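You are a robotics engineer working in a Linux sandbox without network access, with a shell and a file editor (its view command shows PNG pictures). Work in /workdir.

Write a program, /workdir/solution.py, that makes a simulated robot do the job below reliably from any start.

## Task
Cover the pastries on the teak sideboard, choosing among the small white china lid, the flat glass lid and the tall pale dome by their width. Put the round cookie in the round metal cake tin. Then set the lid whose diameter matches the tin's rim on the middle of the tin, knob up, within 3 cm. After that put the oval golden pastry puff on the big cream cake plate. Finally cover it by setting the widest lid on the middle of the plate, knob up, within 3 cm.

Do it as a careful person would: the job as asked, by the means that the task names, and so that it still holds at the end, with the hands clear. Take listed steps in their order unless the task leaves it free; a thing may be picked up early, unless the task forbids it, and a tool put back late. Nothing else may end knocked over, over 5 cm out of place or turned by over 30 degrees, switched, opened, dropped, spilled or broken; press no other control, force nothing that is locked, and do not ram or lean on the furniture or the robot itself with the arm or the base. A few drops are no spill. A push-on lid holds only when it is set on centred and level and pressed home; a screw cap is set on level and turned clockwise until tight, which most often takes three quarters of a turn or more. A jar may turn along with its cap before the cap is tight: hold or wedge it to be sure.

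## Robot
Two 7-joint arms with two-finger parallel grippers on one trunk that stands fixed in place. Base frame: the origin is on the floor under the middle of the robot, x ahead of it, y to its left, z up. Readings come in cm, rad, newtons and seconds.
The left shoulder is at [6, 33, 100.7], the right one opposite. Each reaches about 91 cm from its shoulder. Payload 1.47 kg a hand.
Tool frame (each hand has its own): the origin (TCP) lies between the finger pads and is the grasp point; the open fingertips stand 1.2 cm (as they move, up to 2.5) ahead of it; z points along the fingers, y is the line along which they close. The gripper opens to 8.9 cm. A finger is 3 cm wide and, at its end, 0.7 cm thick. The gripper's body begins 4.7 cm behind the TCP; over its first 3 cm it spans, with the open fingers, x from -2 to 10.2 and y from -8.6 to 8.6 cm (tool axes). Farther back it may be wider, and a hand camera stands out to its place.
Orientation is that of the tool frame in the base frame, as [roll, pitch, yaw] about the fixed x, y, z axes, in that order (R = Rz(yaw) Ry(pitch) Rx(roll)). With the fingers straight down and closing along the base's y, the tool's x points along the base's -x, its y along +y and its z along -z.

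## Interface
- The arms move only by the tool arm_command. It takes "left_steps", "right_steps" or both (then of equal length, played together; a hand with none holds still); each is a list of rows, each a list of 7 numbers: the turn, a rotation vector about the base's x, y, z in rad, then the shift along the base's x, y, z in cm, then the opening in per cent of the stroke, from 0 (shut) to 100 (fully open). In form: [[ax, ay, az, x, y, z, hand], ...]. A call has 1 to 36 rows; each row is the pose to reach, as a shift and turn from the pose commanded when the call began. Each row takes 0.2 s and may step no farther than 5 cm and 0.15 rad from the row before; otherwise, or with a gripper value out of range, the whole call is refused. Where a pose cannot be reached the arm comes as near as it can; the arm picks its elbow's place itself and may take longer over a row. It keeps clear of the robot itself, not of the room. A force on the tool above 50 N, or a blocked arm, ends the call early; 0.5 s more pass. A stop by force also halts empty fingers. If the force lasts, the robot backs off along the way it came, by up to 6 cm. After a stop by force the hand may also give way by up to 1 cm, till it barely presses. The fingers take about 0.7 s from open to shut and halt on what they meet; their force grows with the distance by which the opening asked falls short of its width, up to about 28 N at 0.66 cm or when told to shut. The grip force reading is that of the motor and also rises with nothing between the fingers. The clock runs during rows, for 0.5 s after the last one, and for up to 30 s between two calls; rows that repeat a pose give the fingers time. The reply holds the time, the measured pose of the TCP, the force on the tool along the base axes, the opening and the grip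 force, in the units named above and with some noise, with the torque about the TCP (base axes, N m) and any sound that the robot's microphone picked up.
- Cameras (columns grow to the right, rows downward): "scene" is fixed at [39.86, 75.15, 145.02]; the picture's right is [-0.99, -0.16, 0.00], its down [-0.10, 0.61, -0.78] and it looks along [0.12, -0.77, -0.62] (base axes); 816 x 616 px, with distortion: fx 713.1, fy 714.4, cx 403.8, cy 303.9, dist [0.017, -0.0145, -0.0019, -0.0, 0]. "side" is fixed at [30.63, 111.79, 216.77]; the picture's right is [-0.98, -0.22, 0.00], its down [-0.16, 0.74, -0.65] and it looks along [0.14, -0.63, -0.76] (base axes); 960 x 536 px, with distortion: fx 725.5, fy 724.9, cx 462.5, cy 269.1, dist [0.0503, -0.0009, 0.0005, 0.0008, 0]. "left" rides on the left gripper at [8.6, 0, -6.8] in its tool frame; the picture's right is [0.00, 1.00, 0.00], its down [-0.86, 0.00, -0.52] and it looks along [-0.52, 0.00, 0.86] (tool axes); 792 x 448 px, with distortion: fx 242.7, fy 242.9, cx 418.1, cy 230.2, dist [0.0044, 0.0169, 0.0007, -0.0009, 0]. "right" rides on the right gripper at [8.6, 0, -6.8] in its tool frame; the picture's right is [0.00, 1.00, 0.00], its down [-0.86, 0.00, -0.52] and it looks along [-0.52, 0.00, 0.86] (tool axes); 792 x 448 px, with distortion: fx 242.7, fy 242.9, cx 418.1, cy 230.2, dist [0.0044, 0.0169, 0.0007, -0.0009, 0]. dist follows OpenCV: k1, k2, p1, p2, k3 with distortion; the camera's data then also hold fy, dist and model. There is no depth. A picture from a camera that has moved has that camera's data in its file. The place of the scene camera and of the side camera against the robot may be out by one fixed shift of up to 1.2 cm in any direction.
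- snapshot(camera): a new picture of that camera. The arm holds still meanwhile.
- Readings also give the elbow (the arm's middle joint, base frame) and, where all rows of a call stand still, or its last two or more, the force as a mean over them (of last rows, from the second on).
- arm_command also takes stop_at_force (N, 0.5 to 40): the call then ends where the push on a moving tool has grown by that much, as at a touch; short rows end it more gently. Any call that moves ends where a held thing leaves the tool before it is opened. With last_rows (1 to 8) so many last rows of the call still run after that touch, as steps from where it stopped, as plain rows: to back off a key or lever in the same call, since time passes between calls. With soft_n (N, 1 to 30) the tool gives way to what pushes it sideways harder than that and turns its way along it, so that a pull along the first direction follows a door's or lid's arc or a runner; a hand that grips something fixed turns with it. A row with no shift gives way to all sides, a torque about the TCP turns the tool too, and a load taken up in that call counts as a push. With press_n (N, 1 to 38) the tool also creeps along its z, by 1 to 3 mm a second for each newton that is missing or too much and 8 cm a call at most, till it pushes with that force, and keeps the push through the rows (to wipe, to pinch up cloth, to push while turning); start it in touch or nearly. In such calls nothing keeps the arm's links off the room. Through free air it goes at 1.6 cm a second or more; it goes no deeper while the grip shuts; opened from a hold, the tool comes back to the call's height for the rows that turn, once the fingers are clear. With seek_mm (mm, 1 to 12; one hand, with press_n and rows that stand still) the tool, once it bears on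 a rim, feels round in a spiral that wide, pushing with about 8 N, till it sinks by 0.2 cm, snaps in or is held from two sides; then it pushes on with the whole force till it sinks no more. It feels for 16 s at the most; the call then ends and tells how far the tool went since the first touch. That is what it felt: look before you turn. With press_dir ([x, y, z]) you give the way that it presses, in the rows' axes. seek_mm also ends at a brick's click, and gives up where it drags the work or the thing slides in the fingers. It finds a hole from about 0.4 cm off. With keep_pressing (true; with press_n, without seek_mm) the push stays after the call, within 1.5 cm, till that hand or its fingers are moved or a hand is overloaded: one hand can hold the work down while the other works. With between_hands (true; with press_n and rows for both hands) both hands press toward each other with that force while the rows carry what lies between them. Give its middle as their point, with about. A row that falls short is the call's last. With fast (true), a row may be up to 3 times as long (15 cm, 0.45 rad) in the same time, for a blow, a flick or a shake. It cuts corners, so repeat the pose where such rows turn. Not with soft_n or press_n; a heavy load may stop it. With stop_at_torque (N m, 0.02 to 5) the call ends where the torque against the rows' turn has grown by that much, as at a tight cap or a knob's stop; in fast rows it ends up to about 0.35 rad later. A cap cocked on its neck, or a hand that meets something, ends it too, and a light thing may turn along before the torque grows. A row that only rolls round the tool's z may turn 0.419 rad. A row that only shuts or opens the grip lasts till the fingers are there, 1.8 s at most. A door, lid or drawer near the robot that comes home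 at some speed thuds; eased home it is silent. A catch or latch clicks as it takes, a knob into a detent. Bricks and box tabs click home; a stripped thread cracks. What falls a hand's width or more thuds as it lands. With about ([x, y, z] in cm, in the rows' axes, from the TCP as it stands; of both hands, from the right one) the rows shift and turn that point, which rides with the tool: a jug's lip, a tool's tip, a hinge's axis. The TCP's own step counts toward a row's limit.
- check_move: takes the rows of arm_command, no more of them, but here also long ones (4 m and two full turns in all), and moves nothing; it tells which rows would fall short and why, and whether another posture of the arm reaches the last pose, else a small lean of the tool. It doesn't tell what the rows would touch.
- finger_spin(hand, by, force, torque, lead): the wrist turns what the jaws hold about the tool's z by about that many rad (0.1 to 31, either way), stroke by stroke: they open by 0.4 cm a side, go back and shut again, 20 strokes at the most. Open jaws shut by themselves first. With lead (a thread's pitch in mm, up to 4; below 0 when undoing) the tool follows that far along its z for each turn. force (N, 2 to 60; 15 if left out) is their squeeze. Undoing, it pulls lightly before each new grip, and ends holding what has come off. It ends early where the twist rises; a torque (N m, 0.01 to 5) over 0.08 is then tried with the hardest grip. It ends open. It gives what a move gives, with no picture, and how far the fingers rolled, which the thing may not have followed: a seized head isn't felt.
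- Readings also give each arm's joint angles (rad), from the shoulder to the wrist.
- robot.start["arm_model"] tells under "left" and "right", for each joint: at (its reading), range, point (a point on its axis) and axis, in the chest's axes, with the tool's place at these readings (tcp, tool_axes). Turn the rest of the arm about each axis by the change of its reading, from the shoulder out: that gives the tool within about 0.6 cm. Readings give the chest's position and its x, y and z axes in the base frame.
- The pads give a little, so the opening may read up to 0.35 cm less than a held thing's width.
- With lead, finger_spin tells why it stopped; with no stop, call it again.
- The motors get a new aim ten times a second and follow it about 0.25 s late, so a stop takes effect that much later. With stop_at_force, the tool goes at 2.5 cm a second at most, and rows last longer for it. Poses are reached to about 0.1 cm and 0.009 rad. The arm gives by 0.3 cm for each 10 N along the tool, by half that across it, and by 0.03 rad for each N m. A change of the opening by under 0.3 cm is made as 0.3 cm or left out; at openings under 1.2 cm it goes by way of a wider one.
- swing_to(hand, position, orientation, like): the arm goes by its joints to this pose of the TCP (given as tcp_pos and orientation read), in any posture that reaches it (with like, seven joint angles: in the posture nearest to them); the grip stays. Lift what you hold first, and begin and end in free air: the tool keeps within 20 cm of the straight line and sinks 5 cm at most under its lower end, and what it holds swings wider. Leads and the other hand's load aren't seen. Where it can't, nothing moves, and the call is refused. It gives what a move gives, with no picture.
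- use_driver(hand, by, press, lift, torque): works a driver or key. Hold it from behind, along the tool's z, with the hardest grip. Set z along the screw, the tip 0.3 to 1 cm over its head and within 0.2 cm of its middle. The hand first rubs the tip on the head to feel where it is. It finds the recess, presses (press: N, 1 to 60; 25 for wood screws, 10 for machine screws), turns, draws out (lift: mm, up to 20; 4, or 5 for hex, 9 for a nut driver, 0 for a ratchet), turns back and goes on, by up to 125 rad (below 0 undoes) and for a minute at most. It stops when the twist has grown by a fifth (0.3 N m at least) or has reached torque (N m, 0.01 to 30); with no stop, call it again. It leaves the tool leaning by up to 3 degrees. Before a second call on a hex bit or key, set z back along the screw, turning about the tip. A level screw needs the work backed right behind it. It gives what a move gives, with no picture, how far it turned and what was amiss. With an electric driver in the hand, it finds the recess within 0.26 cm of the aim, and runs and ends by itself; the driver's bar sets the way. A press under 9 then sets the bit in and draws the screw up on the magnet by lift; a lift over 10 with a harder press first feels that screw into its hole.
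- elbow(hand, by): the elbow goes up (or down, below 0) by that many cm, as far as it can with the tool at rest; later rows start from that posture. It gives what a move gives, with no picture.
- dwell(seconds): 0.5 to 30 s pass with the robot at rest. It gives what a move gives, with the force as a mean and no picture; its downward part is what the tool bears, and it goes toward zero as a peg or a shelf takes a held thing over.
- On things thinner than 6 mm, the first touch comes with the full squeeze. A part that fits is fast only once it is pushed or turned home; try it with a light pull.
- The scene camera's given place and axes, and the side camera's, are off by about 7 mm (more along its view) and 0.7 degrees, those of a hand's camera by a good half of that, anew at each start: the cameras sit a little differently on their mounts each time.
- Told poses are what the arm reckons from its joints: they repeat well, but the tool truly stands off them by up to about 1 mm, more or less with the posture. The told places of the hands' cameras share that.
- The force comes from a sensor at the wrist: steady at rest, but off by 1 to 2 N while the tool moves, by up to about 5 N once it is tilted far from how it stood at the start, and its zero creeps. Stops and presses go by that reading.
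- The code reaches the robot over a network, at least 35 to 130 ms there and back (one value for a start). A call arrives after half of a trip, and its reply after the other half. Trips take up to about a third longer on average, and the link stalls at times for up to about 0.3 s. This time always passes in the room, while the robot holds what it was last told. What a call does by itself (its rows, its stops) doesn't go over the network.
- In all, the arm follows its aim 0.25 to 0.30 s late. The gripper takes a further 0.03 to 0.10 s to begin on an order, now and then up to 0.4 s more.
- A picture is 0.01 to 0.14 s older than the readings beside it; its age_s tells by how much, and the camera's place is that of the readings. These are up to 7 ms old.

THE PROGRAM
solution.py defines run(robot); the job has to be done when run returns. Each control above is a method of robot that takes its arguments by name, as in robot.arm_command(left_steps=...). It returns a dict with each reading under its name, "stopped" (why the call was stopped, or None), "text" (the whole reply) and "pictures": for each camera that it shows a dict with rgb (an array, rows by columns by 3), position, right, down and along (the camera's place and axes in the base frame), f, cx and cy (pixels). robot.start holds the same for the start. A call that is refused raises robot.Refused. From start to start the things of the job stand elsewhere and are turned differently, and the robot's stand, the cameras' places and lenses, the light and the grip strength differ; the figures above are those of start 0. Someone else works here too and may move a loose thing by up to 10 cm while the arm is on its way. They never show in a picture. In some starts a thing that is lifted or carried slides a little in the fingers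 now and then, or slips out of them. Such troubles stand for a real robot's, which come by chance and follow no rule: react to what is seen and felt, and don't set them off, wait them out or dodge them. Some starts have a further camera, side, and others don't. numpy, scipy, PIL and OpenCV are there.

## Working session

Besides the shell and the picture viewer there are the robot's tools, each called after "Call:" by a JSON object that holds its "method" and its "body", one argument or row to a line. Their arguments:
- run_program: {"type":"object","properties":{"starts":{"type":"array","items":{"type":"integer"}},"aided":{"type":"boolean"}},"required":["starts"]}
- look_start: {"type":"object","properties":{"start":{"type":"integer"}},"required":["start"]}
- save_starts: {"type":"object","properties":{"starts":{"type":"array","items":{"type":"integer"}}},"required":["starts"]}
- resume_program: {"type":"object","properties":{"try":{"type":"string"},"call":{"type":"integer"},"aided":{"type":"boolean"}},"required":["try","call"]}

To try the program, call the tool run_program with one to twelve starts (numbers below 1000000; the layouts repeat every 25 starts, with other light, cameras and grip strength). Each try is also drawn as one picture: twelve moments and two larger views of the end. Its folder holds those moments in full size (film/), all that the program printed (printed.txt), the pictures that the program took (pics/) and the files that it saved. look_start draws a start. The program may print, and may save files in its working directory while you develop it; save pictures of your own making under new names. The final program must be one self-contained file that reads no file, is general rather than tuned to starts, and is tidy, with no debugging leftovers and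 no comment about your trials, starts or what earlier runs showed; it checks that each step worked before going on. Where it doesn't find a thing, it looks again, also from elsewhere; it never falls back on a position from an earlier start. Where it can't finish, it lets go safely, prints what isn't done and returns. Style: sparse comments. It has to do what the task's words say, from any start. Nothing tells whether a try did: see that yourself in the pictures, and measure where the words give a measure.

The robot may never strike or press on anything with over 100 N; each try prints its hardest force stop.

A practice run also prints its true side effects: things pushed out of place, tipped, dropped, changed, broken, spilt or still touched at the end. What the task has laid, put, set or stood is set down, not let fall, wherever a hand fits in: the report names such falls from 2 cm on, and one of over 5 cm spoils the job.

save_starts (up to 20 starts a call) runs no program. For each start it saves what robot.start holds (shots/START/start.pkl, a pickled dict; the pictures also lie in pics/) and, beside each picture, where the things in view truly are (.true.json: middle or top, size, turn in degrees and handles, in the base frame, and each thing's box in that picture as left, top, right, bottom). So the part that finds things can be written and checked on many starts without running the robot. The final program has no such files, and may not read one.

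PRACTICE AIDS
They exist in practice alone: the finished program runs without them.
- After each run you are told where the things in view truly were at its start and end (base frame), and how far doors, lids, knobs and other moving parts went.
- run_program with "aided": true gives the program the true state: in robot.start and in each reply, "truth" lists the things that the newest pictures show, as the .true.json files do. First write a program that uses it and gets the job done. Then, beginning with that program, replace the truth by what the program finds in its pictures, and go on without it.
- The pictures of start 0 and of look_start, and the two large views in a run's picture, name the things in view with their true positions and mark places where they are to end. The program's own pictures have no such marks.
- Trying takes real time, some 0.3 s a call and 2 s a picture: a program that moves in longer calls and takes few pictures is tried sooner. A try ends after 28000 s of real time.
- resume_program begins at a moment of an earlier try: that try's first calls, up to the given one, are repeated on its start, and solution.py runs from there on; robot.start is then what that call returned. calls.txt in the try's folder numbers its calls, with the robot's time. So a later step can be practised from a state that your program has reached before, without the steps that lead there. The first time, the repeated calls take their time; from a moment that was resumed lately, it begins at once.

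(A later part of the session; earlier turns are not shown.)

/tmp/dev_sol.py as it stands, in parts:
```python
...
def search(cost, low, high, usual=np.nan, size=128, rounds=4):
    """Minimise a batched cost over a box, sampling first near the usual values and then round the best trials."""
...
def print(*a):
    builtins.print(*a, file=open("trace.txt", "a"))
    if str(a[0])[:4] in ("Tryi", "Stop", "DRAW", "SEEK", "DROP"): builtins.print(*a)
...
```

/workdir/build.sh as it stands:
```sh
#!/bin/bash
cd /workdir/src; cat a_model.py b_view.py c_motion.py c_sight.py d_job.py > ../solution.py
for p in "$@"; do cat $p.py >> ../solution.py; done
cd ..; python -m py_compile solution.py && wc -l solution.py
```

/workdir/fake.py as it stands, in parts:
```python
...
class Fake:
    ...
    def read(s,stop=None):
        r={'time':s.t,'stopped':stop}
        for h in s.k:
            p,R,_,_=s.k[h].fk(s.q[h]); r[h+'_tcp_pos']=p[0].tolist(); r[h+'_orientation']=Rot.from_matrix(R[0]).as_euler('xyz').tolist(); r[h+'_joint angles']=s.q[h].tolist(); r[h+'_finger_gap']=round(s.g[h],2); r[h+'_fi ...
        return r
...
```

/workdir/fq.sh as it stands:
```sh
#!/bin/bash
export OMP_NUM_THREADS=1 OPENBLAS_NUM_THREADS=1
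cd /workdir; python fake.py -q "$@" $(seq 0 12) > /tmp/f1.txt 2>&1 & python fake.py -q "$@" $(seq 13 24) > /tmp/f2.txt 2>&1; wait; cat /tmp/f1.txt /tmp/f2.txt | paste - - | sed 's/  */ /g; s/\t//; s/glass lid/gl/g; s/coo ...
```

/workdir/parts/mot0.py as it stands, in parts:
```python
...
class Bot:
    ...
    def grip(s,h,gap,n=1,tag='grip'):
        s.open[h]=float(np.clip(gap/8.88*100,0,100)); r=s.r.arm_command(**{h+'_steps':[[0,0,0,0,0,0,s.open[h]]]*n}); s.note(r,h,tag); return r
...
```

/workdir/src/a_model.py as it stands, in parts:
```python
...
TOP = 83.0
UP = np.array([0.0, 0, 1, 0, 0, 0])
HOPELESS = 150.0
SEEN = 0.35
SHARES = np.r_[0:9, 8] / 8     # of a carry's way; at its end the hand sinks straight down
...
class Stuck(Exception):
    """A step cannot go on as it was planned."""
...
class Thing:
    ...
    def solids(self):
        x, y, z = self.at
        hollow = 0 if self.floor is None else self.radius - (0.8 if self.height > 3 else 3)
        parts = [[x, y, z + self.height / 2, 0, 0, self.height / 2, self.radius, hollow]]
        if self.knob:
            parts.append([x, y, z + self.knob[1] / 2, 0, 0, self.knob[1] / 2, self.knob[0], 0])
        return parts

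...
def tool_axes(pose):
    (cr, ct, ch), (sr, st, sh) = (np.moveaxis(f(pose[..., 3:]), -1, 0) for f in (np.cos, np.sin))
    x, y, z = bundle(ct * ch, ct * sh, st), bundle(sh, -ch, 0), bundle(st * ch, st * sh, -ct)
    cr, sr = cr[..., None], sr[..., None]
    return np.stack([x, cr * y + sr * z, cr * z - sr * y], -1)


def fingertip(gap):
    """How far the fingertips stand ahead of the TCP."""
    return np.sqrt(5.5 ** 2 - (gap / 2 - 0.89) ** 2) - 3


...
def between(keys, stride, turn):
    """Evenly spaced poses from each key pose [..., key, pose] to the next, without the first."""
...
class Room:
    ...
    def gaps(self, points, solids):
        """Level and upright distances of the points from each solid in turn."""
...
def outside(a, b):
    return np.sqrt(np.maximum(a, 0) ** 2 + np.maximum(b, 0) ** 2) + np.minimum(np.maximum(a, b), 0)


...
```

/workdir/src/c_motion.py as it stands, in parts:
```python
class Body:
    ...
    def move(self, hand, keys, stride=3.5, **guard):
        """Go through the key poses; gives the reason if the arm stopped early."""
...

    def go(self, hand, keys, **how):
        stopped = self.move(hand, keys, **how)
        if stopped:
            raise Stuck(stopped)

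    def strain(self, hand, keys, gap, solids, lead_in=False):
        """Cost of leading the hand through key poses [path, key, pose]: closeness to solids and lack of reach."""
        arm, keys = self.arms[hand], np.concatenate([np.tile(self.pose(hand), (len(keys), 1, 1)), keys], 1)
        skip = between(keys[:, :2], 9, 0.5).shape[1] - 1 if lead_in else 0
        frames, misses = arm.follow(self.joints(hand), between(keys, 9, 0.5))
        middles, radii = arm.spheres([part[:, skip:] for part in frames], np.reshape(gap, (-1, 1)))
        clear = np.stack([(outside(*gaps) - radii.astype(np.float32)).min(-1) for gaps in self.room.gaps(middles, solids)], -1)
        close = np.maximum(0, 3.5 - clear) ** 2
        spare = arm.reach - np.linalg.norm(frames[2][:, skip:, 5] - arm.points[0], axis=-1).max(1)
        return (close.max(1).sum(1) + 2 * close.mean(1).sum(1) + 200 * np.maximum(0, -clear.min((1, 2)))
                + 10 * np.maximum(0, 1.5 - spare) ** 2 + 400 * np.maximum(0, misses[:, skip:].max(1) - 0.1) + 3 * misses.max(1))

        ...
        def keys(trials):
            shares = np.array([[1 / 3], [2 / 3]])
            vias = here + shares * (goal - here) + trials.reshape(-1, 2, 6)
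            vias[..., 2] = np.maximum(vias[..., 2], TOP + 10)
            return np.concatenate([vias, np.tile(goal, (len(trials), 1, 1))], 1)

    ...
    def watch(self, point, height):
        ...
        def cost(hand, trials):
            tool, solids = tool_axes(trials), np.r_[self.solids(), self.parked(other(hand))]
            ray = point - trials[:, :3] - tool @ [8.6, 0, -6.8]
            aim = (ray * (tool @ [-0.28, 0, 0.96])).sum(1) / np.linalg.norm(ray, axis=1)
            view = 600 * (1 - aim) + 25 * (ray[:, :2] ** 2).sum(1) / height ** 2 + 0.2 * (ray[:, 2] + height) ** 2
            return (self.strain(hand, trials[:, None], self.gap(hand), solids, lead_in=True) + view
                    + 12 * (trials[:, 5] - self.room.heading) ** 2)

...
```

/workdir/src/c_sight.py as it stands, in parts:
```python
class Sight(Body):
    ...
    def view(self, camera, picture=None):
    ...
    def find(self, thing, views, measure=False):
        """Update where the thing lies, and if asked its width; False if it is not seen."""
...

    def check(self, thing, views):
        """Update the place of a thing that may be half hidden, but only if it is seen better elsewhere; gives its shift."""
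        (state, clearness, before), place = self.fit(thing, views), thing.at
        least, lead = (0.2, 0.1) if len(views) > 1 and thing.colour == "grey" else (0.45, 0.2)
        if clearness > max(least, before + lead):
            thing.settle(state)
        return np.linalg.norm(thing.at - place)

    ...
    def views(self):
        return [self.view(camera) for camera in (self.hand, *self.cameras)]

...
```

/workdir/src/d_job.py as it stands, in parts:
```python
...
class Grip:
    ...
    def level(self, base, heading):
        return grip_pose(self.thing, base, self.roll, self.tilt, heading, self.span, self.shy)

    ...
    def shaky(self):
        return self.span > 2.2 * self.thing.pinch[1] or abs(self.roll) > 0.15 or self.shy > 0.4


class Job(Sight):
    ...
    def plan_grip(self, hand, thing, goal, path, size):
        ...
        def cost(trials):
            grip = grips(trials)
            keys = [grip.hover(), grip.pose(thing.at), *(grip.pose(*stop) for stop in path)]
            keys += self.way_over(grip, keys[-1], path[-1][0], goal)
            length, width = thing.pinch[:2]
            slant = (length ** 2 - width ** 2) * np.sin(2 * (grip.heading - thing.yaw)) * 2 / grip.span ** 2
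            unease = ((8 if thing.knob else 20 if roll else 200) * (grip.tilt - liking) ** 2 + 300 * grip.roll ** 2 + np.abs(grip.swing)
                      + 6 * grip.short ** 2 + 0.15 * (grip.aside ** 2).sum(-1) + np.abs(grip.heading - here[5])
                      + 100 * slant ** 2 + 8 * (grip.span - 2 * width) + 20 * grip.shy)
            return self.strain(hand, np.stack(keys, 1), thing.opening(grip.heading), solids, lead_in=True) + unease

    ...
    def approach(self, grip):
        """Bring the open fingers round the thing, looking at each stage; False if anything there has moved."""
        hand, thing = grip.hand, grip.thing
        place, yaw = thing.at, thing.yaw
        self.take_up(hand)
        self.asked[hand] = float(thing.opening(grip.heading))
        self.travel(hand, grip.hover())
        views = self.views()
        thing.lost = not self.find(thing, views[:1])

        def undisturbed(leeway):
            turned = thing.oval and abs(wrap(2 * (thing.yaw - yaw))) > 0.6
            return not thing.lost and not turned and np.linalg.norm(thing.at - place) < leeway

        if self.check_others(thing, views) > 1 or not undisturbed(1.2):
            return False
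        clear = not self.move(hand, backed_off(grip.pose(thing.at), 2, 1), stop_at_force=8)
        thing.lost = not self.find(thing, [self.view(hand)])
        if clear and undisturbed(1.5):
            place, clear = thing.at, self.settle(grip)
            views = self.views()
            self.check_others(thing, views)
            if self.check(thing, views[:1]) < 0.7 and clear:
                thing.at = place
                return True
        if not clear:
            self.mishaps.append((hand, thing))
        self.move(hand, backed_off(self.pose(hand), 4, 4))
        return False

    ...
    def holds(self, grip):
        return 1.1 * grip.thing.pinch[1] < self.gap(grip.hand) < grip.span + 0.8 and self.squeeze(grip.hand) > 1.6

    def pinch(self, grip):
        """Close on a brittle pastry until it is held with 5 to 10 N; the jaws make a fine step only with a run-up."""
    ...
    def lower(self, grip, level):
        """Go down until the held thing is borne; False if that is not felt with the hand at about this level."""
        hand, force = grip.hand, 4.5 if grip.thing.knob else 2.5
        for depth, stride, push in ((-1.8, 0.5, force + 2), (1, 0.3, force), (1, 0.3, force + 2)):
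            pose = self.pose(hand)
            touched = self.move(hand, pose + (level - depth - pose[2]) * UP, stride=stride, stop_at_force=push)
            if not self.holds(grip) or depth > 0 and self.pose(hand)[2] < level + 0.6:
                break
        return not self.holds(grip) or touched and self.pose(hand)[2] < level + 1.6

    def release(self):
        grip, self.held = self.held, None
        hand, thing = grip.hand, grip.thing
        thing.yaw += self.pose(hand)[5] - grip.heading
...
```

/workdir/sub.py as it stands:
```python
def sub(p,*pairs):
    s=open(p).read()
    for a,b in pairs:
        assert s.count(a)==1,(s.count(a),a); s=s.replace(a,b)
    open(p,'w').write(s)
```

View /workdir/m.png

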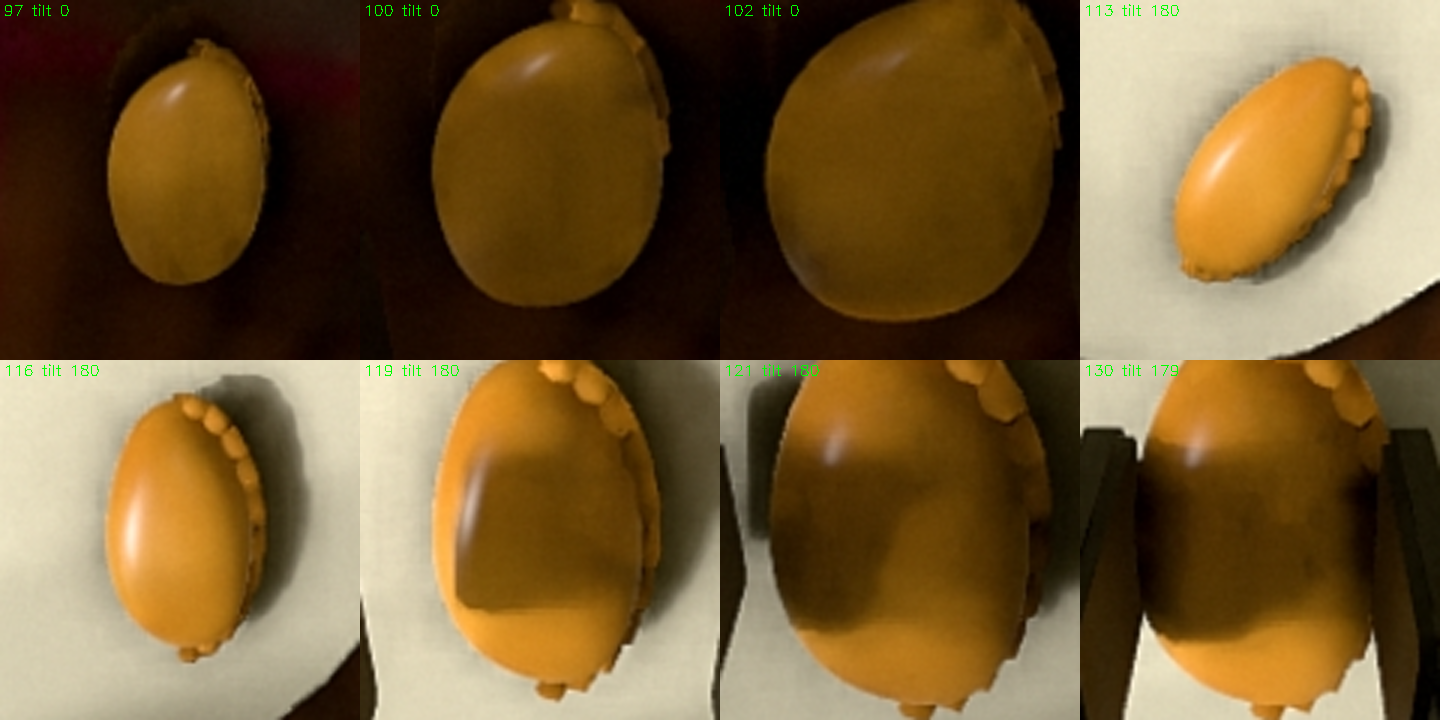

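```bash
cd /workdir; python - <<'EOF'
import glob,re
n=0
for f in sorted(glob.glob('runs/*/trace.txt')):
    cur=None; out=[]; lines=open(f).read().split('\n'); n+=1
    for i,l in enumerate(lines):
        if l.startswith('CHOSE') or l.startswith('PLAN ') and not 'binds' in l: cur=l.split()[1]
        if ('left the tool' in l) or l.startswith('DROP'):
            nxt=[x for x in lines[i:i+14] if 'FIT '+str(cur) in x]
            z=re.search(r'\[(.*?)\]',l)[1].split()[2]
            out.append(f"{'D' if l.startswith('DROP') else ''}{cur} z{z} "+(re.search(r'tilt \S+',nxt[0])[0] if nxt and 'tilt' in nxt[0] else ''))
    if out: print(f[5:-10],*out,sep=' | ')
print(n)
EOF
```

```text
007_start44 | cookie z92.25 
008_start14 | None z87.01 
008_start7 | None z85.71 
009_start35 | glass z90.54  | dome z108.65 
009_start37 | glass z90.49 
009_start44 | puff z86.04  | puff z86.06 
009_start48 | cookie z85.3 
010_start44 | None z86.12 
010_start48 | None z85.31 
014_start46 | puff z89.03 tilt 0 | dome z101.56 tilt 0
016_start104 | puff z97.9 tilt 0
016_start108 | puff z97.6 Traceback (most recent call last):
  File "<stdin>", line 9, in <module>
TypeError: 'NoneType' object is not subscriptable
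```

```bash
cd /workdir; cat > slips.py <<'EOF'
import glob,re
n=0
for f in sorted(glob.glob('runs/*/trace.txt')):
    if f[5:8]<'014': continue
    cur=None; out=[]; lines=open(f).read().split('\n'); n+=1
    for i,l in enumerate(lines):
        if l.startswith('CHOSE') or l.startswith('PLAN ') and not 'binds' in l: cur=l.split()[1]
        if ('left the tool' in l) or l.startswith('DROP'):
            nxt=[m[0] for x in lines[i:i+14] if 'FIT '+str(cur) in x for m in [re.search(r'tilt \S+',x)] if m]
            z=re.search(r'\[(.*?)\]',l); z=z[1].split()[2] if z else '?'
            out.append(f"{'D' if l.startswith('DROP') else ''}{cur} z{z} "+(nxt[0] if nxt else ''))
    if out: print(f[5:-10],*out,sep=' | ')
print(n)
EOF
python slips.py
```

```text
014_start46 | puff z89.03 tilt 0 | dome z101.56 tilt 0
016_start104 | puff z97.9 tilt 0
016_start108 | puff z97.6 
016_start122 | glass z96.74 tilt 6 | puff z87.23 tilt 0 | puff z? tilt 0 | puff z87.9 tilt 0 | puff z86.18 tilt 0 | puff z89.21 tilt 0
018_start0 | Dcookie z90.39 tilt 0 | Dglass z91.46 tilt 17 | Dpuff z94.77 tilt 0 | Ddome z94.83 tilt 16
018_start13 | Dcookie z90.36 tilt 0 | Dglass z91.38 tilt 0 | Dpuff z94.85 tilt 173 | Ddome z94.8 tilt 3
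018_start22 | Dcookie z90.47 tilt 0 | Dglass z91.4 tilt 0 | Dpuff z94.84 tilt 81 | Ddome z94.87 tilt 32
018_start5 | Dcookie z90.39 tilt 0 | Dpuff z94.75 tilt 34 | Ddome z94.81 tilt 23
019_start0 | puff z86.09 tilt 12 | Dpuff z90.94 tilt 12
019_start1 | Dpuff z86.16 tilt 0 | Ddome z92.34 tilt 19
019_start13 | Ddome z88.01 tilt 1
019_start3 | Dcookie z90.44 tilt 0 | Dglass z90.37 tilt 0 | Dpuff z93.47 tilt 0 | Ddome z94.87 tilt 26
024_start13 | dome z98.89 tilt 0
026_start306 | puff z86.12 tilt 0
028_start109 | cookie z86.06 tilt 0 | cookie z88.14 tilt 0 | cookie z93.15 tilt 0
028_start219 | puff z86.62 tilt 0 | puff z95.1 tilt 180
028_start308 | dome z99.32 tilt 0
028_start410 | cookie z93.31 tilt 0 | puff z87.32 tilt 0
43
```

```bash
cd /workdir; sed -n '1,/CHOSE glass/p' runs/028_start109/trace.txt | grep -E '^#|FIT cookie|^Try|CHOSE' | cut -c1-170 | sed -n 8,70p; echo; sed -n '1,/Trying/p' runs/028_start410/trace.txt | grep -E '^#|FIT cookie|^Try|CHOSE' | cut -c1-170 | tail -11
```

```text
   FIT cookie v1 #7 0.75 (was 0.74) [ 44.03 -22.42  83.  ] yaw 0 lean [0. 0.] moved 0.3 err 0.2 tilt 0 cpu 0.0
#8 22.1 l n3 [ 43.7  -22.55  88.39] [ 0. -6. 18.] F[0.0, 0.2, 0.1] gap 6.47 0.1N  
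   FIT cookie v1 #9 0.72 (was 0.00) [ 45.2  -28.67  83.  ] yaw 0 lean [0. 0.] moved 6.4 err 0.2 tilt 0 cpu 0.1
#10 23.7 l n3 [ 43.98 -22.43  96.3 ] [ 0. -6. 18.] F[0.2, 0.5, 0.0] gap 6.47 0.0N  
   FIT cookie v2 #12 1.18 (was 1.15) [ 44.84 -28.68  83.  ] yaw 0 lean [0. 0.] moved 0.4 err 0.4 tilt 0 cpu 0.0
CHOSE cookie l44
#13 30.3 l n12 [ 46.86 -26.14  95.4 ] [ -0. -16.  93.] F[0.3, 0.1, -0.4] gap 6.47 0.1N  
   FIT cookie v1 #15 0.87 (was 0.85) [ 44.99 -28.74  83.  ] yaw 0 lean [0. 0.] moved 0.2 err 0.3 tilt 0 cpu 0.0
#16 35.4 l n3 [ 45.04 -28.79  88.54] [ -0. -16.  93.] F[0.0, 0.0, -0.3] gap 6.47 0.0N  
   FIT cookie v1 #17 0.86 (was 0.86) [ 45.04 -28.66  83.  ] yaw 0 lean [0. 0.] moved 0.1 err 0.3 tilt 0 cpu 0.0
#18 37.7 l n6 [ 45.07 -29.24  86.4 ] [  0. -17.  93.] F[0.0, -0.1, -0.1] gap 6.47 0.1N  
#19 40.1 l n8 [ 45.09 -29.23  85.32] [ -0. -16.  93.] F[0.1, 0.4, 0.2] gap 6.47 0.2N in row 8 (left hand): the force on the tool changed by as much as was asked; the comm
#20 41.0 l n1 [ 45.07 -29.22  85.45] [ -0. -16.  93.] F[0.2, 0.4, -0.4] gap 6.47 0.1N  
   FIT cookie v1 #22 0.85 (was 0.84) [ 45.06 -28.57  83.  ] yaw 0 lean [0. 0.] moved 0.1 err 0.4 tilt 0 cpu 0.0
#23 43.8 l n1 [ 45.05 -29.26  85.6 ] [  0. -16.  93.] F[-0.5, -0.6, 1.6] gap 5.0 1.0N  
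#24 45.4 l n1 [ 45.1  -29.26  85.93] [ -0. -17.  93.] F[0.3, -0.6, 5.3] gap 4.81 3.3N  
#25 47.3 l n1 [ 45.09 -29.2   85.92] [ -0. -16.  93.] F[0.0, -0.1, -0.5] gap 5.59 0.1N  
#26 49.6 l n1 [ 45.12 -29.2   86.06] [ -0. -16.  93.] F[-0.1, 0.5, 2.6] gap 4.66 4.3N in row 1 (left hand): the held thing left the tool; the commanded pose is now the me
#27 50.7 l n1 [ 45.12 -29.21  85.85] [ -0. -16.  93.] F[0.1, 0.0, -0.4] gap 5.51 0.1N  
#28 52.4 l n1 [ 45.13 -29.25  86.  ] [  0. -16.  93.] F[0.0, 0.4, 2.6] gap 4.74 10.2N  
#29 53.5 l n2 [ 45.   -29.22  86.52] [  0. -16.  93.] F[0.0, 0.0, -0.6] gap 4.74 10.2N  
#30 55.0 l n5 [ 46.95 -29.    88.14] [ -0. -16.  93.] F[0.1, 0.0, -0.4] gap 4.33 0.0N in row 5 (left hand): the held thing left the tool; the commanded pose is now the me
Trying again: the cookie slipped out
#31 56.1 l n1 [ 46.95 -29.    88.15] [ -0. -16.  93.] F[0.1, 0.0, -0.4] gap 5.92 0.1N  
#32 57.5 l n3 [ 46.83 -27.56  97.96] [ -0. -16.  93.] F[0.3, 0.1, -0.3] gap 5.92 0.0N  
   FIT cookie v2 #34 1.20 (was 0.42) [ 46.41 -29.13  83.  ] yaw 0 lean [0. 0.] moved 2.7 err 0.3 tilt 0 cpu 0.1
CHOSE cookie l41
#35 64.3 l n5 [ 47.69 -26.3   95.33] [  0. -16.  86.] F[-0.1, 0.3, -0.8] gap 6.51 0.0N  
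   FIT cookie v1 #37 0.87 (was 0.87) [ 46.55 -29.08  83.  ] yaw 0 lean [0. 0.] moved 0.1 err 0.2 tilt 0 cpu 0.0
#38 69.2 l n3 [ 46.48 -29.15  88.51] [ -0. -16.  86.] F[0.1, 0.2, -0.3] gap 6.51 0.0N  
   FIT cookie v1 #39 0.85 (was 0.85) [ 46.6 -29.   83. ] yaw 0 lean [0. 0.] moved 0.1 err 0.2 tilt 0 cpu 0.0
#40 71.3 l n6 [ 46.67 -29.65  86.45] [ -0. -16.  86.] F[0.1, 0.1, -0.1] gap 6.51 0.1N  
#41 73.7 l n8 [ 46.59 -29.59  85.35] [  0. -16.  86.] F[-0.4, 0.4, 0.2] gap 6.51 0.0N in row 8 (left hand): the force on the tool changed by as much as was asked; the com
#42 74.6 l n1 [ 46.61 -29.6   85.43] [  0. -16.  86.] F[-0.2, 0.3, -0.6] gap 6.51 0.0N  
   FIT cookie v1 #44 0.79 (was 0.79) [ 46.64 -28.95  83.  ] yaw 0 lean [0. 0.] moved 0.1 err 0.3 tilt 0 cpu 0.0
#45 77.3 l n1 [ 46.66 -29.56  85.64] [  0. -16.  86.] F[0.9, 0.5, 1.9] gap 4.96 0.8N  
#46 78.3 l n1 [ 46.61 -29.56  85.65] [  0. -16.  86.] F[1.2, 0.6, 2.0] gap 4.85 7.1N  
#47 79.5 l n2 [ 46.52 -29.62  86.48] [  0. -16.  86.] F[-0.2, 0.2, -0.5] gap 4.85 6.9N  
#48 81.2 l n5 [ 47.   -29.16  88.22] [  0. -15.  87.] F[0.2, 0.2, -0.7] gap 4.85 7.2N  
#49 83.6 l n18 [ 49.77 -19.58  93.15] [  0. -16. 107.] F[0.0, 0.0, -0.2] gap 4.48 0.0N in row 8 (left hand): the held thing left the tool; the commanded pose is now the m
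Trying again: the cookie slipped out
#50 84.7 l n1 [ 49.76 -19.57  93.12] [  0. -16. 107.] F[-0.1, 0.1, -0.4] gap 5.88 0.1N  
#51 86.0 l n3 [ 49.34 -18.23 102.9 ] [ -0. -16. 107.] F[-0.1, 0.0, -0.9] gap 5.88 0.0N  
   FIT cookie v2 #53 1.04 (was 0.00) [ 47.6  -22.67  83.  ] yaw 0 lean [0. 0.] moved 8.6 err 0.3 tilt 0 cpu 0.2
CHOSE cookie l29
#54 95.5 l n20 [ 42.6  -13.44  95.44] [ -1.  -9. -32.] F[0.0, 0.2, -0.4] gap 6.47 0.1N  
#55 100.1 l n20 [ 45.11 -21.11  95.41] [   0.    5. -172.] F[-0.3, 0.0, -0.3] gap 6.47 0.0N  
   FIT cookie v1 #57 0.77 (was 0.77) [ 47.69 -22.79  83.  ] yaw 0 lean [0. 0.] moved 0.2 err 0.2 tilt 0 cpu 0.0
#58 105.6 l n3 [ 47.35 -22.88  88.34] [  -0.    5. -172.] F[-0.2, 0.0, -0.4] gap 6.47 0.0N  
   FIT cookie v1 #59 0.75 (was 0.75) [ 47.73 -22.73  83.  ] yaw 0 lean [0. 0.] moved 0.1 err 0.2 tilt 0 cpu 0.0
#60 107.7 l n6 [ 47.17 -22.86  86.21] [   0.    5. -172.] F[-0.1, 0.3, -0.2] gap 6.47 0.0N  
#61 110.2 l n8 [ 47.17 -22.79  85.13] [   0.    5. -172.] F[-0.2, 0.5, 0.6] gap 6.51 0.5N in row 8 (left hand): the force on the tool changed by as much as was asked; the
#62 111.0 l n1 [ 47.17 -22.77  85.24] [   0.    5. -172.] F[-0.3, 0.3, -0.4] gap 6.47 0.1N  
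   FIT cookie v1 #64 0.76 (was 0.75) [ 47.7  -22.76  83.  ] yaw 0 lean [0. 0.] moved 0.0 err 0.2 tilt 0 cpu 0.0
#65 114.1 l n1 [ 47.21 -22.78  85.38] [   0.    5. -172.] F[0.9, 0.2, 2.1] gap 5.0 0.1N  
#66 115.6 l n1 [ 47.19 -22.83  85.42] [  -0.    5. -172.] F[0.6, -0.3, 2.8] gap 4.88 7.6N  
#67 116.9 l n3 [ 47.09 -22.73  86.28] [  -0.    5. -172.] F[0.1, 0.2, -0.5] gap 4.88 7.6N  
#68 118.1 l n3 [ 47.13 -22.8   87.98] [  -0.    5. -172.] F[0.3, 0.3, -0.8] gap 4.88 7.0N  
#69 121.1 l n11 [53.45 -4.89 93.04] [  -0.    5. -172.] F[-0.4, 0.4, -0.4] gap 4.88 7.4N  
#72 124.8 l n12 [53.44 -4.87 87.46] [   0.    5. -172.] F[0.0, 0.1, -0.4] gap 4.88 7.1N  
#73 127.2 l n10 [53.41 -4.9  85.75] [   0.    5. -172.] F[-0.3, 0.1, 0.3] gap 4.88 6.5N in row 9 (left hand): the force on the tool changed by as much as was asked; the c
#74 128.3 l n1 [53.41 -4.9  85.74] [   0.    5. -172.] F[-0.1, 0.1, -0.3] gap 5.88 0.2N  
#75 129.6 l n3 [53.82 -4.83 95.65] [   0.    5. -172.] F[-0.2, 0.3, -0.7] gap 5.88 0.0N  

   FIT cookie v1 #8 0.76 (was 0.76) [ 28.68 -43.44  83.  ] yaw 0 lean [0. 0.] moved 0.3 err 0.2 tilt 0 cpu 0.0
#9 27.8 r n6 [ 28.39 -43.41  86.47] [  -0.   25. -186.] F[0.0, 0.0, 0.0] gap 6.48 0.0N  
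#10 30.0 r n8 [ 28.42 -43.45  85.46] [  -0.   25. -186.] F[-0.1, 0.0, 0.5] gap 6.48 0.0N in row 8 (right hand): the force on the tool changed by as much as was asked; the
#11 30.9 r n1 [ 28.4  -43.41  85.57] [  -0.   25. -186.] F[0.0, 0.3, -0.2] gap 6.48 0.1N  
   FIT cookie v1 #13 0.71 (was 0.65) [ 28.56 -43.65  83.  ] yaw 0 lean [0. 0.] moved 0.2 err 0.1 tilt 0 cpu 0.0
#14 33.6 r n1 [ 28.48 -43.47  85.71] [  -0.   25. -186.] F[0.2, -0.8, 3.8] gap 5.0 0.3N  
#15 35.2 r n1 [ 28.44 -43.43  85.75] [   0.   24. -186.] F[-0.4, -0.3, 3.5] gap 4.91 8.4N  
#16 36.3 r n2 [ 28.35 -43.35  86.56] [   0.   25. -187.] F[0.0, -0.2, -0.1] gap 4.91 8.1N  
#17 37.9 r n5 [ 29.47 -45.73  88.32] [  -0.   24. -186.] F[0.0, 0.1, -0.2] gap 4.91 7.9N  
#18 39.8 r n18 [ 34.89 -43.29  93.31] [  -0.   25. -161.] F[0.2, -0.1, -0.2] gap 4.52 0.1N in row 7 (right hand): the held thing left the tool; the commanded pose is now 
Trying again: the cookie slipped out
```

```bash
cd /workdir; python - <<'EOF'
from sub import sub
sub('src/a_model.py',
('''UP = np.array([0.0, 0, 1, 0, 0, 0])
''','''UP = np.array([0.0, 0, 1, 0, 0, 0])
CAMERA = np.array([8.6, 0, -6.8])     # in the tool's axes
'''),
('''def fingertip(gap):''','''def eye_of(pose):
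    return pose[..., :3] + tool_axes(pose) @ CAMERA


def fingertip(gap):'''))
sub('src/c_motion.py',
('''    def go(self, hand, keys, **how):
        stopped = self.move(hand, keys, **how)
        if stopped:
            raise Stuck(stopped)
''','''    def go(self, hand, keys):
        """Move through free air; if the arm is stopped, it goes back a little the way it came."""
        way = np.vstack([self.pose(hand), between(np.vstack([self.pose(hand), keys]), 3.5, 0.13)])
        stopped = self.move(hand, keys)
        if stopped:
            self.move(hand, way[np.linalg.norm(way - self.pose(hand), axis=1).argmin()::-1][:4])
            raise Stuck(stopped)
'''),
('''closeness to solids and lack of reach."""''','''closeness to solids and lack of reach.

        The shoulder's dead point is avoided too, since the elbow may leave it to either side.
        """'''),
('''        return (close.max(1).sum(1) + 2 * close.mean(1).sum(1) + 200 * np.maximum(0, -clear.min((1, 2)))
''','''        axes = np.moveaxis(frames[3], 2, 0)
        dead = np.sqrt(np.abs(1 - (axes[0] * axes[2]).sum(-1) ** 2) + (axes[1] * axes[3]).sum(-1) ** 2).min(1)
        return (close.max(1).sum(1) + 2 * close.mean(1).sum(1) + 200 * np.maximum(0, -clear.min((1, 2))) + 600 * np.maximum(0, 0.5 - dead) ** 2
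'''),
('''            ray = point - trials[:, :3] - tool @ [8.6, 0, -6.8]
''','''            ray = point - eye_of(trials)
'''))
sub('src/c_sight.py',
('''    def check(self, thing, views):''','''    def screened(self, thing, eyes):
        """Whether a tall thing stands between this one and each eye."""
        rays = np.linspace(eyes, thing.at + [0, 0, thing.height], 40, axis=-2)
        tall = [item.solids()[0] for item in self.things if item is not thing and item.at is not None and item.height > 3]
        return np.any([outside(*gaps).min(-1) < 0.8 for gaps in self.room.gaps(rays, np.reshape(tall, (-1, 8)))], 0)

    def follow(self, thing, view):
        thing.lost = not (self.find(thing, [view]) or self.screened(thing, view.eye))

    def check(self, thing, views):'''))
sub('src/d_job.py',
('''        return self.span > 2.2 * self.thing.pinch[1] or abs(self.roll) > 0.15 or self.shy > 0.4
''','''        by_corners = self.thing.pinch[3] == 0 and abs(self.tilt) > 0.2
        return by_corners or self.span > 2.2 * self.thing.pinch[1] or abs(self.roll) > 0.15 or self.shy > 0.4
'''),
('''8 * (grip.span - 2 * width) + 20 * grip.shy)''','''8 * (grip.span - 2 * width) + 20 * grip.shy + 8 * self.screened(thing, eye_of(keys[0])))'''),
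('''        thing.lost = not self.find(thing, views[:1])
''','''        self.follow(thing, views[0])
'''),
('''        thing.lost = not self.find(thing, [self.view(hand)])
''','''        self.follow(thing, self.view(hand))
'''),
('''        """Go down until the held thing is borne; False if that is not felt with the hand at about this level."""
        hand, force = grip.hand, 4.5 if grip.thing.knob else 2.5
        for depth, stride, push in ((-1.8, 0.5, force + 2), (1, 0.3, force), (1, 0.3, force + 2)):
            pose = self.pose(hand)
            touched = self.move(hand, pose + (level - depth - pose[2]) * UP, stride=stride, stop_at_force=push)
            if not self.holds(grip) or depth > 0 and self.pose(hand)[2] < level + 0.6:
                break
        return not self.holds(grip) or touched and self.pose(hand)[2] < level + 1.6
''','''        """Go down until the held thing is borne; False if that is not felt with the hand at about this level.

        A pastry creeps the last bit, because fingertips that land hard tighten their grip.
        """
        hand, (force, creep) = grip.hand, (4.5, 0.2) if grip.thing.knob else (2, 0.07)
        for height, stride, push in ((1.8, 0.5, force + 2.5), (0.45, 2.5 * creep, force + 0.5), (-1, creep, force)):
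            pose = self.pose(hand)
            touched = self.move(hand, pose + (level + height - pose[2]) * UP, stride=stride, stop_at_force=push)
            if not self.holds(grip):
                return True
        return touched and self.pose(hand)[2] < level + 1.6
'''))
EOF
grep -n "go(" src/*.py fake.py; grep -n "def follow" src/*.py; ./build.sh; ./fq.sh | cut -c1-330
```

```text
src/c_motion.py:70:    def go(self, hand, keys):
src/c_motion.py:116:        self.go(hand, keys(best[None])[0])
src/exp2.py:26:            job.go(hand, pose(heading) + 1.3 * UP); was = ck.at.copy(); job.look([hand], [ck])
src/exp2.py:31:        job.go(hand, job.pose(hand) + (fingertip(4.9) - fingertip(job.gap(hand)) - pre) * UP)
src/exp2.py:40:        job.move(hand, here + 0.1 * UP, stride=0.5); job.set_gap(hand, 6.2); job.go(hand, job.pose(hand) + 1.5 * UP); job.look([hand], [ck]); job.held = None
src/exp2.py:42:    job.go(hand, job.pose(hand) + 6 * UP)
src/a_model.py:262:    def follow(self, joints, poses):
src/c_sight.py:153:    def follow(self, thing, view):
1171 solution.py
== 0 t=111 cpu=4 furn 1.2 0 b0 gl t42 thing 1.1 tin arm 14.0 brink 4.8 puff roof 0.5 over 1.9 gl plate side 1.7 dome tin ck l10 | gl l13 | puff l13 | dome l2 |
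== 1 t=120 cpu=4 furn 0.8 2 b5 - t0 thing 0.6 tin arm 4.7 brink 4.3 puff roof 0.5 over 1.9 gl plate side 1.7 dome tin ck l25 | gl l15 | puff l12 | dome l2 |
== 2 t=134 cpu=9 furn 0.9 0 b10 gl t46 thing 0.8 tin arm 13.5 brink 6.9 puff roof 0.5 over 1.9 gl plate side 1.7 dome tin ck l17 | gl l76 | puff l37! | CLEAR puff 7 | puff l37! | puff l9 | dome l1 |
== 3 t=111 cpu=4 furn 1.2 0 b20 gl t43 thing 1.1 tin arm 12.7 brink 4.2 puff roof 0.5 over 1.9 gl plate side 1.7 dome tin ck l10 | gl l13 | puff l23 | dome l2 |
== 4 t=112 cpu=4 furn -0.4 2 b8 - t0 thing 1.1 tin arm 13.6 brink 10.0 puff roof 0.5 over 1.9 gl plate side 1.7 dome tin ck l16 | gl l13 | puff l22 | dome l1 |
== 5 t=129 cpu=8 furn 1.1 0 b20 gl t45 held thing 1.1 tin arm 19.2 brink 7.0 puff roof 0.5 over 1.9 gl plate side 1.7 dome tin ck l12 | gl l12 | puff l26! | CLEAR puff 7 | puff l23! | puff l5 | dome l1 |
== 6 t=113 cpu=4 furn 1.2 0 b0 gl t47 thing 0.8 tin arm 12.9 brink 5.1 puff roof 0.5 over 1.9 gl plate side 1.7 dome tin ck l18 | gl l14 | puff l12 | dome l0 |
== 7 t=135 cpu=5 furn 1.1 3 b5 - t0 thing 1.1 tin arm 8.2 brink 4.7 ck roof 0.5 over 1.9 gl plate side 1.7 dome tin ck l11 | gl l13 | puff l30! | CLEAR puff 6 | puff l32! | puff l9 | dome l1 |
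== 8 t=132 cpu=6 furn 1.2 0 b20 gl t43 thing 1.1 tin arm 12.9 brink 4.7 puff roof 0.5 over 1.9 gl plate side 1.7 dome tin ck l10 | gl l13 | puff l40! | CLEAR puff 8 | puff l38! | puff l7 | dome l2 |
== 9 t=110 cpu=4 furn 0.0 3 b5 - t0 thing 0.5 dome arm 8.0 brink 3.5 ck roof 0.5 over 1.9 gl plate side 1.7 dome tin ck l19 | gl l12 | puff l23 | dome l0 |
== 10 t=130 cpu=17 furn 0.2 0 b20 gl t45 thing 0.2 dome arm 24.1 brink 5.5 ck roof 0.5 over 2.0 gl plate side 1.7 dome tin ck r66! | CLEAR ck 1 | gl r29 | puff r87! | CLEAR puff 7 | puff r100! | puff r49! | CLEAR puff 2 | dome r1 |
== 11 t=144 cpu=6 furn 0.7 0 b0 gl t49 thing 0.4 tin arm 17.4 brink 7.0 puff roof 0.5 over 1.9 gl plate side 1.7 dome tin ck l34 | gl l21 | puff l37! | CLEAR puff 6 | puff l38! | puff l18 | dome l1 |
== 12 t=118 cpu=6 furn 1.1 0 b20 gl t51 thing 0.0 tin arm 11.4 brink 3.8 puff roof 0.5 over 1.9 gl plate side 1.8 dome tin ck l43! | CLEAR ck 2 | gl l15 | puff l10 | dome l1 |
== 13 t=111 cpu=4 furn 1.0 0 b20 gl t46 held thing 1.1 tin arm 11.3 brink 6.1 puff roof 0.5 over 1.9 gl plate side 1.9 dome tin ck l19 | gl l13 | puff l14 | dome l0 |
== 14 t=114 cpu=4 furn -0.1 2 b5 - t0 thing 1.1 tin arm 12.9 brink 4.1 ck roof 0.5 over 1.9 gl plate side 1.7 dome tin ck l11 | gl l13 | puff l15 | dome l2 |
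== 15 t=108 cpu=4 furn 1.3 0 b0 gl t45 held thing 0.9 dome arm 7.6 brink 5.0 puff roof 0.5 over 1.9 gl plate side 1.7 dome tin ck l36 | gl l12 | puff l19 | dome l2 |
== 16 t=115 cpu=4 furn 1.3 0 b0 gl t49 held thing 0.4 tin arm 11.9 brink 5.5 puff roof 0.5 over 1.9 gl plate side 1.8 dome tin ck l28 | gl l14 | puff l16 | dome l2 |
== 17 t=132 cpu=6 furn 1.2 0 b0 gl t43 thing 1.1 tin arm 10.3 brink 4.2 puff roof 0.5 over 1.9 gl plate side 1.8 dome tin ck l10 | gl l13 | puff l34! | CLEAR puff 7 | puff l33! | puff l10 | dome l2 |
== 18 t=129 cpu=6 furn 1.2 0 b0 gl t43 thing 1.1 tin arm 10.9 brink 6.9 puff roof 0.5 over 1.9 gl plate side 1.8 dome tin ck l10 | gl l13 | puff l26! | CLEAR puff 7 | puff l32! | puff l5 | dome l2 |
== 19 t=139 cpu=7 furn 0.1 0 b0 gl t66 thing 0.7 tin arm 22.6 brink 6.0 ck roof 0.5 over 2.0 gl plate side 1.7 dome tin ck l37! | CLEAR ck 4 | ck l35! | ck l26! | CLEAR ck 0 | gl l37 | puff l21 | dome r7 |
== 20 t=115 cpu=4 furn 1.1 0 b20 gl t47 thing 0.3 tin arm 8.7 brink 6.4 puff roof 0.5 over 1.9 gl plate side 1.7 dome tin ck l29 | gl l14 | puff l13 | dome l2 |
== 21 t=113 cpu=6 furn 0.3 1 b15 puff t69 thing 0.7 dome arm 5.2 brink 9.7 puff roof 0.5 over 1.9 gl plate side 1.7 dome tin ck l27 | gl l14 | puff l32 | dome l0 |
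== 22 t=132 cpu=7 furn 1.3 0 b0 gl t47 held thing 0.1 dome arm 9.1 brink 4.6 ck roof 0.5 over 1.9 gl plate side 1.7 dome tin ck l11 | gl l13 | puff l41! | CLEAR puff 9 | puff l44! | puff l5 | dome l3 |
== 23 t=133 cpu=8 furn -0.6 2 b9 - t0 thing 0.7 dome arm 13.2 brink 3.9 ck roof 0.5 over 1.9 gl plate side 1.8 dome tin ck l11 | gl l13 | puff l54! | CLEAR puff 8 | puff l55! | puff l6 | dome l3 |
== 24 t=110 cpu=5 furn 1.3 0 b0 gl t45 held thing 0.8 tin arm 10.7 brink 8.1 puff roof 0.5 over 1.9 gl plate side 1.7 dome tin ck l27 | gl l13 | puff l10 | dome l1 |
```

```bash
cd /workdir; sed -i 's/self\.follow(thing/self.look_again(thing/; s/def follow(self, thing, view)/def look_again(self, thing, view)/' src/c_sight.py src/d_job.py; grep -n look_again src/*.py; ./build.sh dev aided_tail noside
```

```text
src/c_sight.py:153:    def look_again(self, thing, view):
src/d_job.py:189:        self.look_again(thing, views[0])
src/d_job.py:198:        self.look_again(thing, self.view(hand))
1258 solution.py
```

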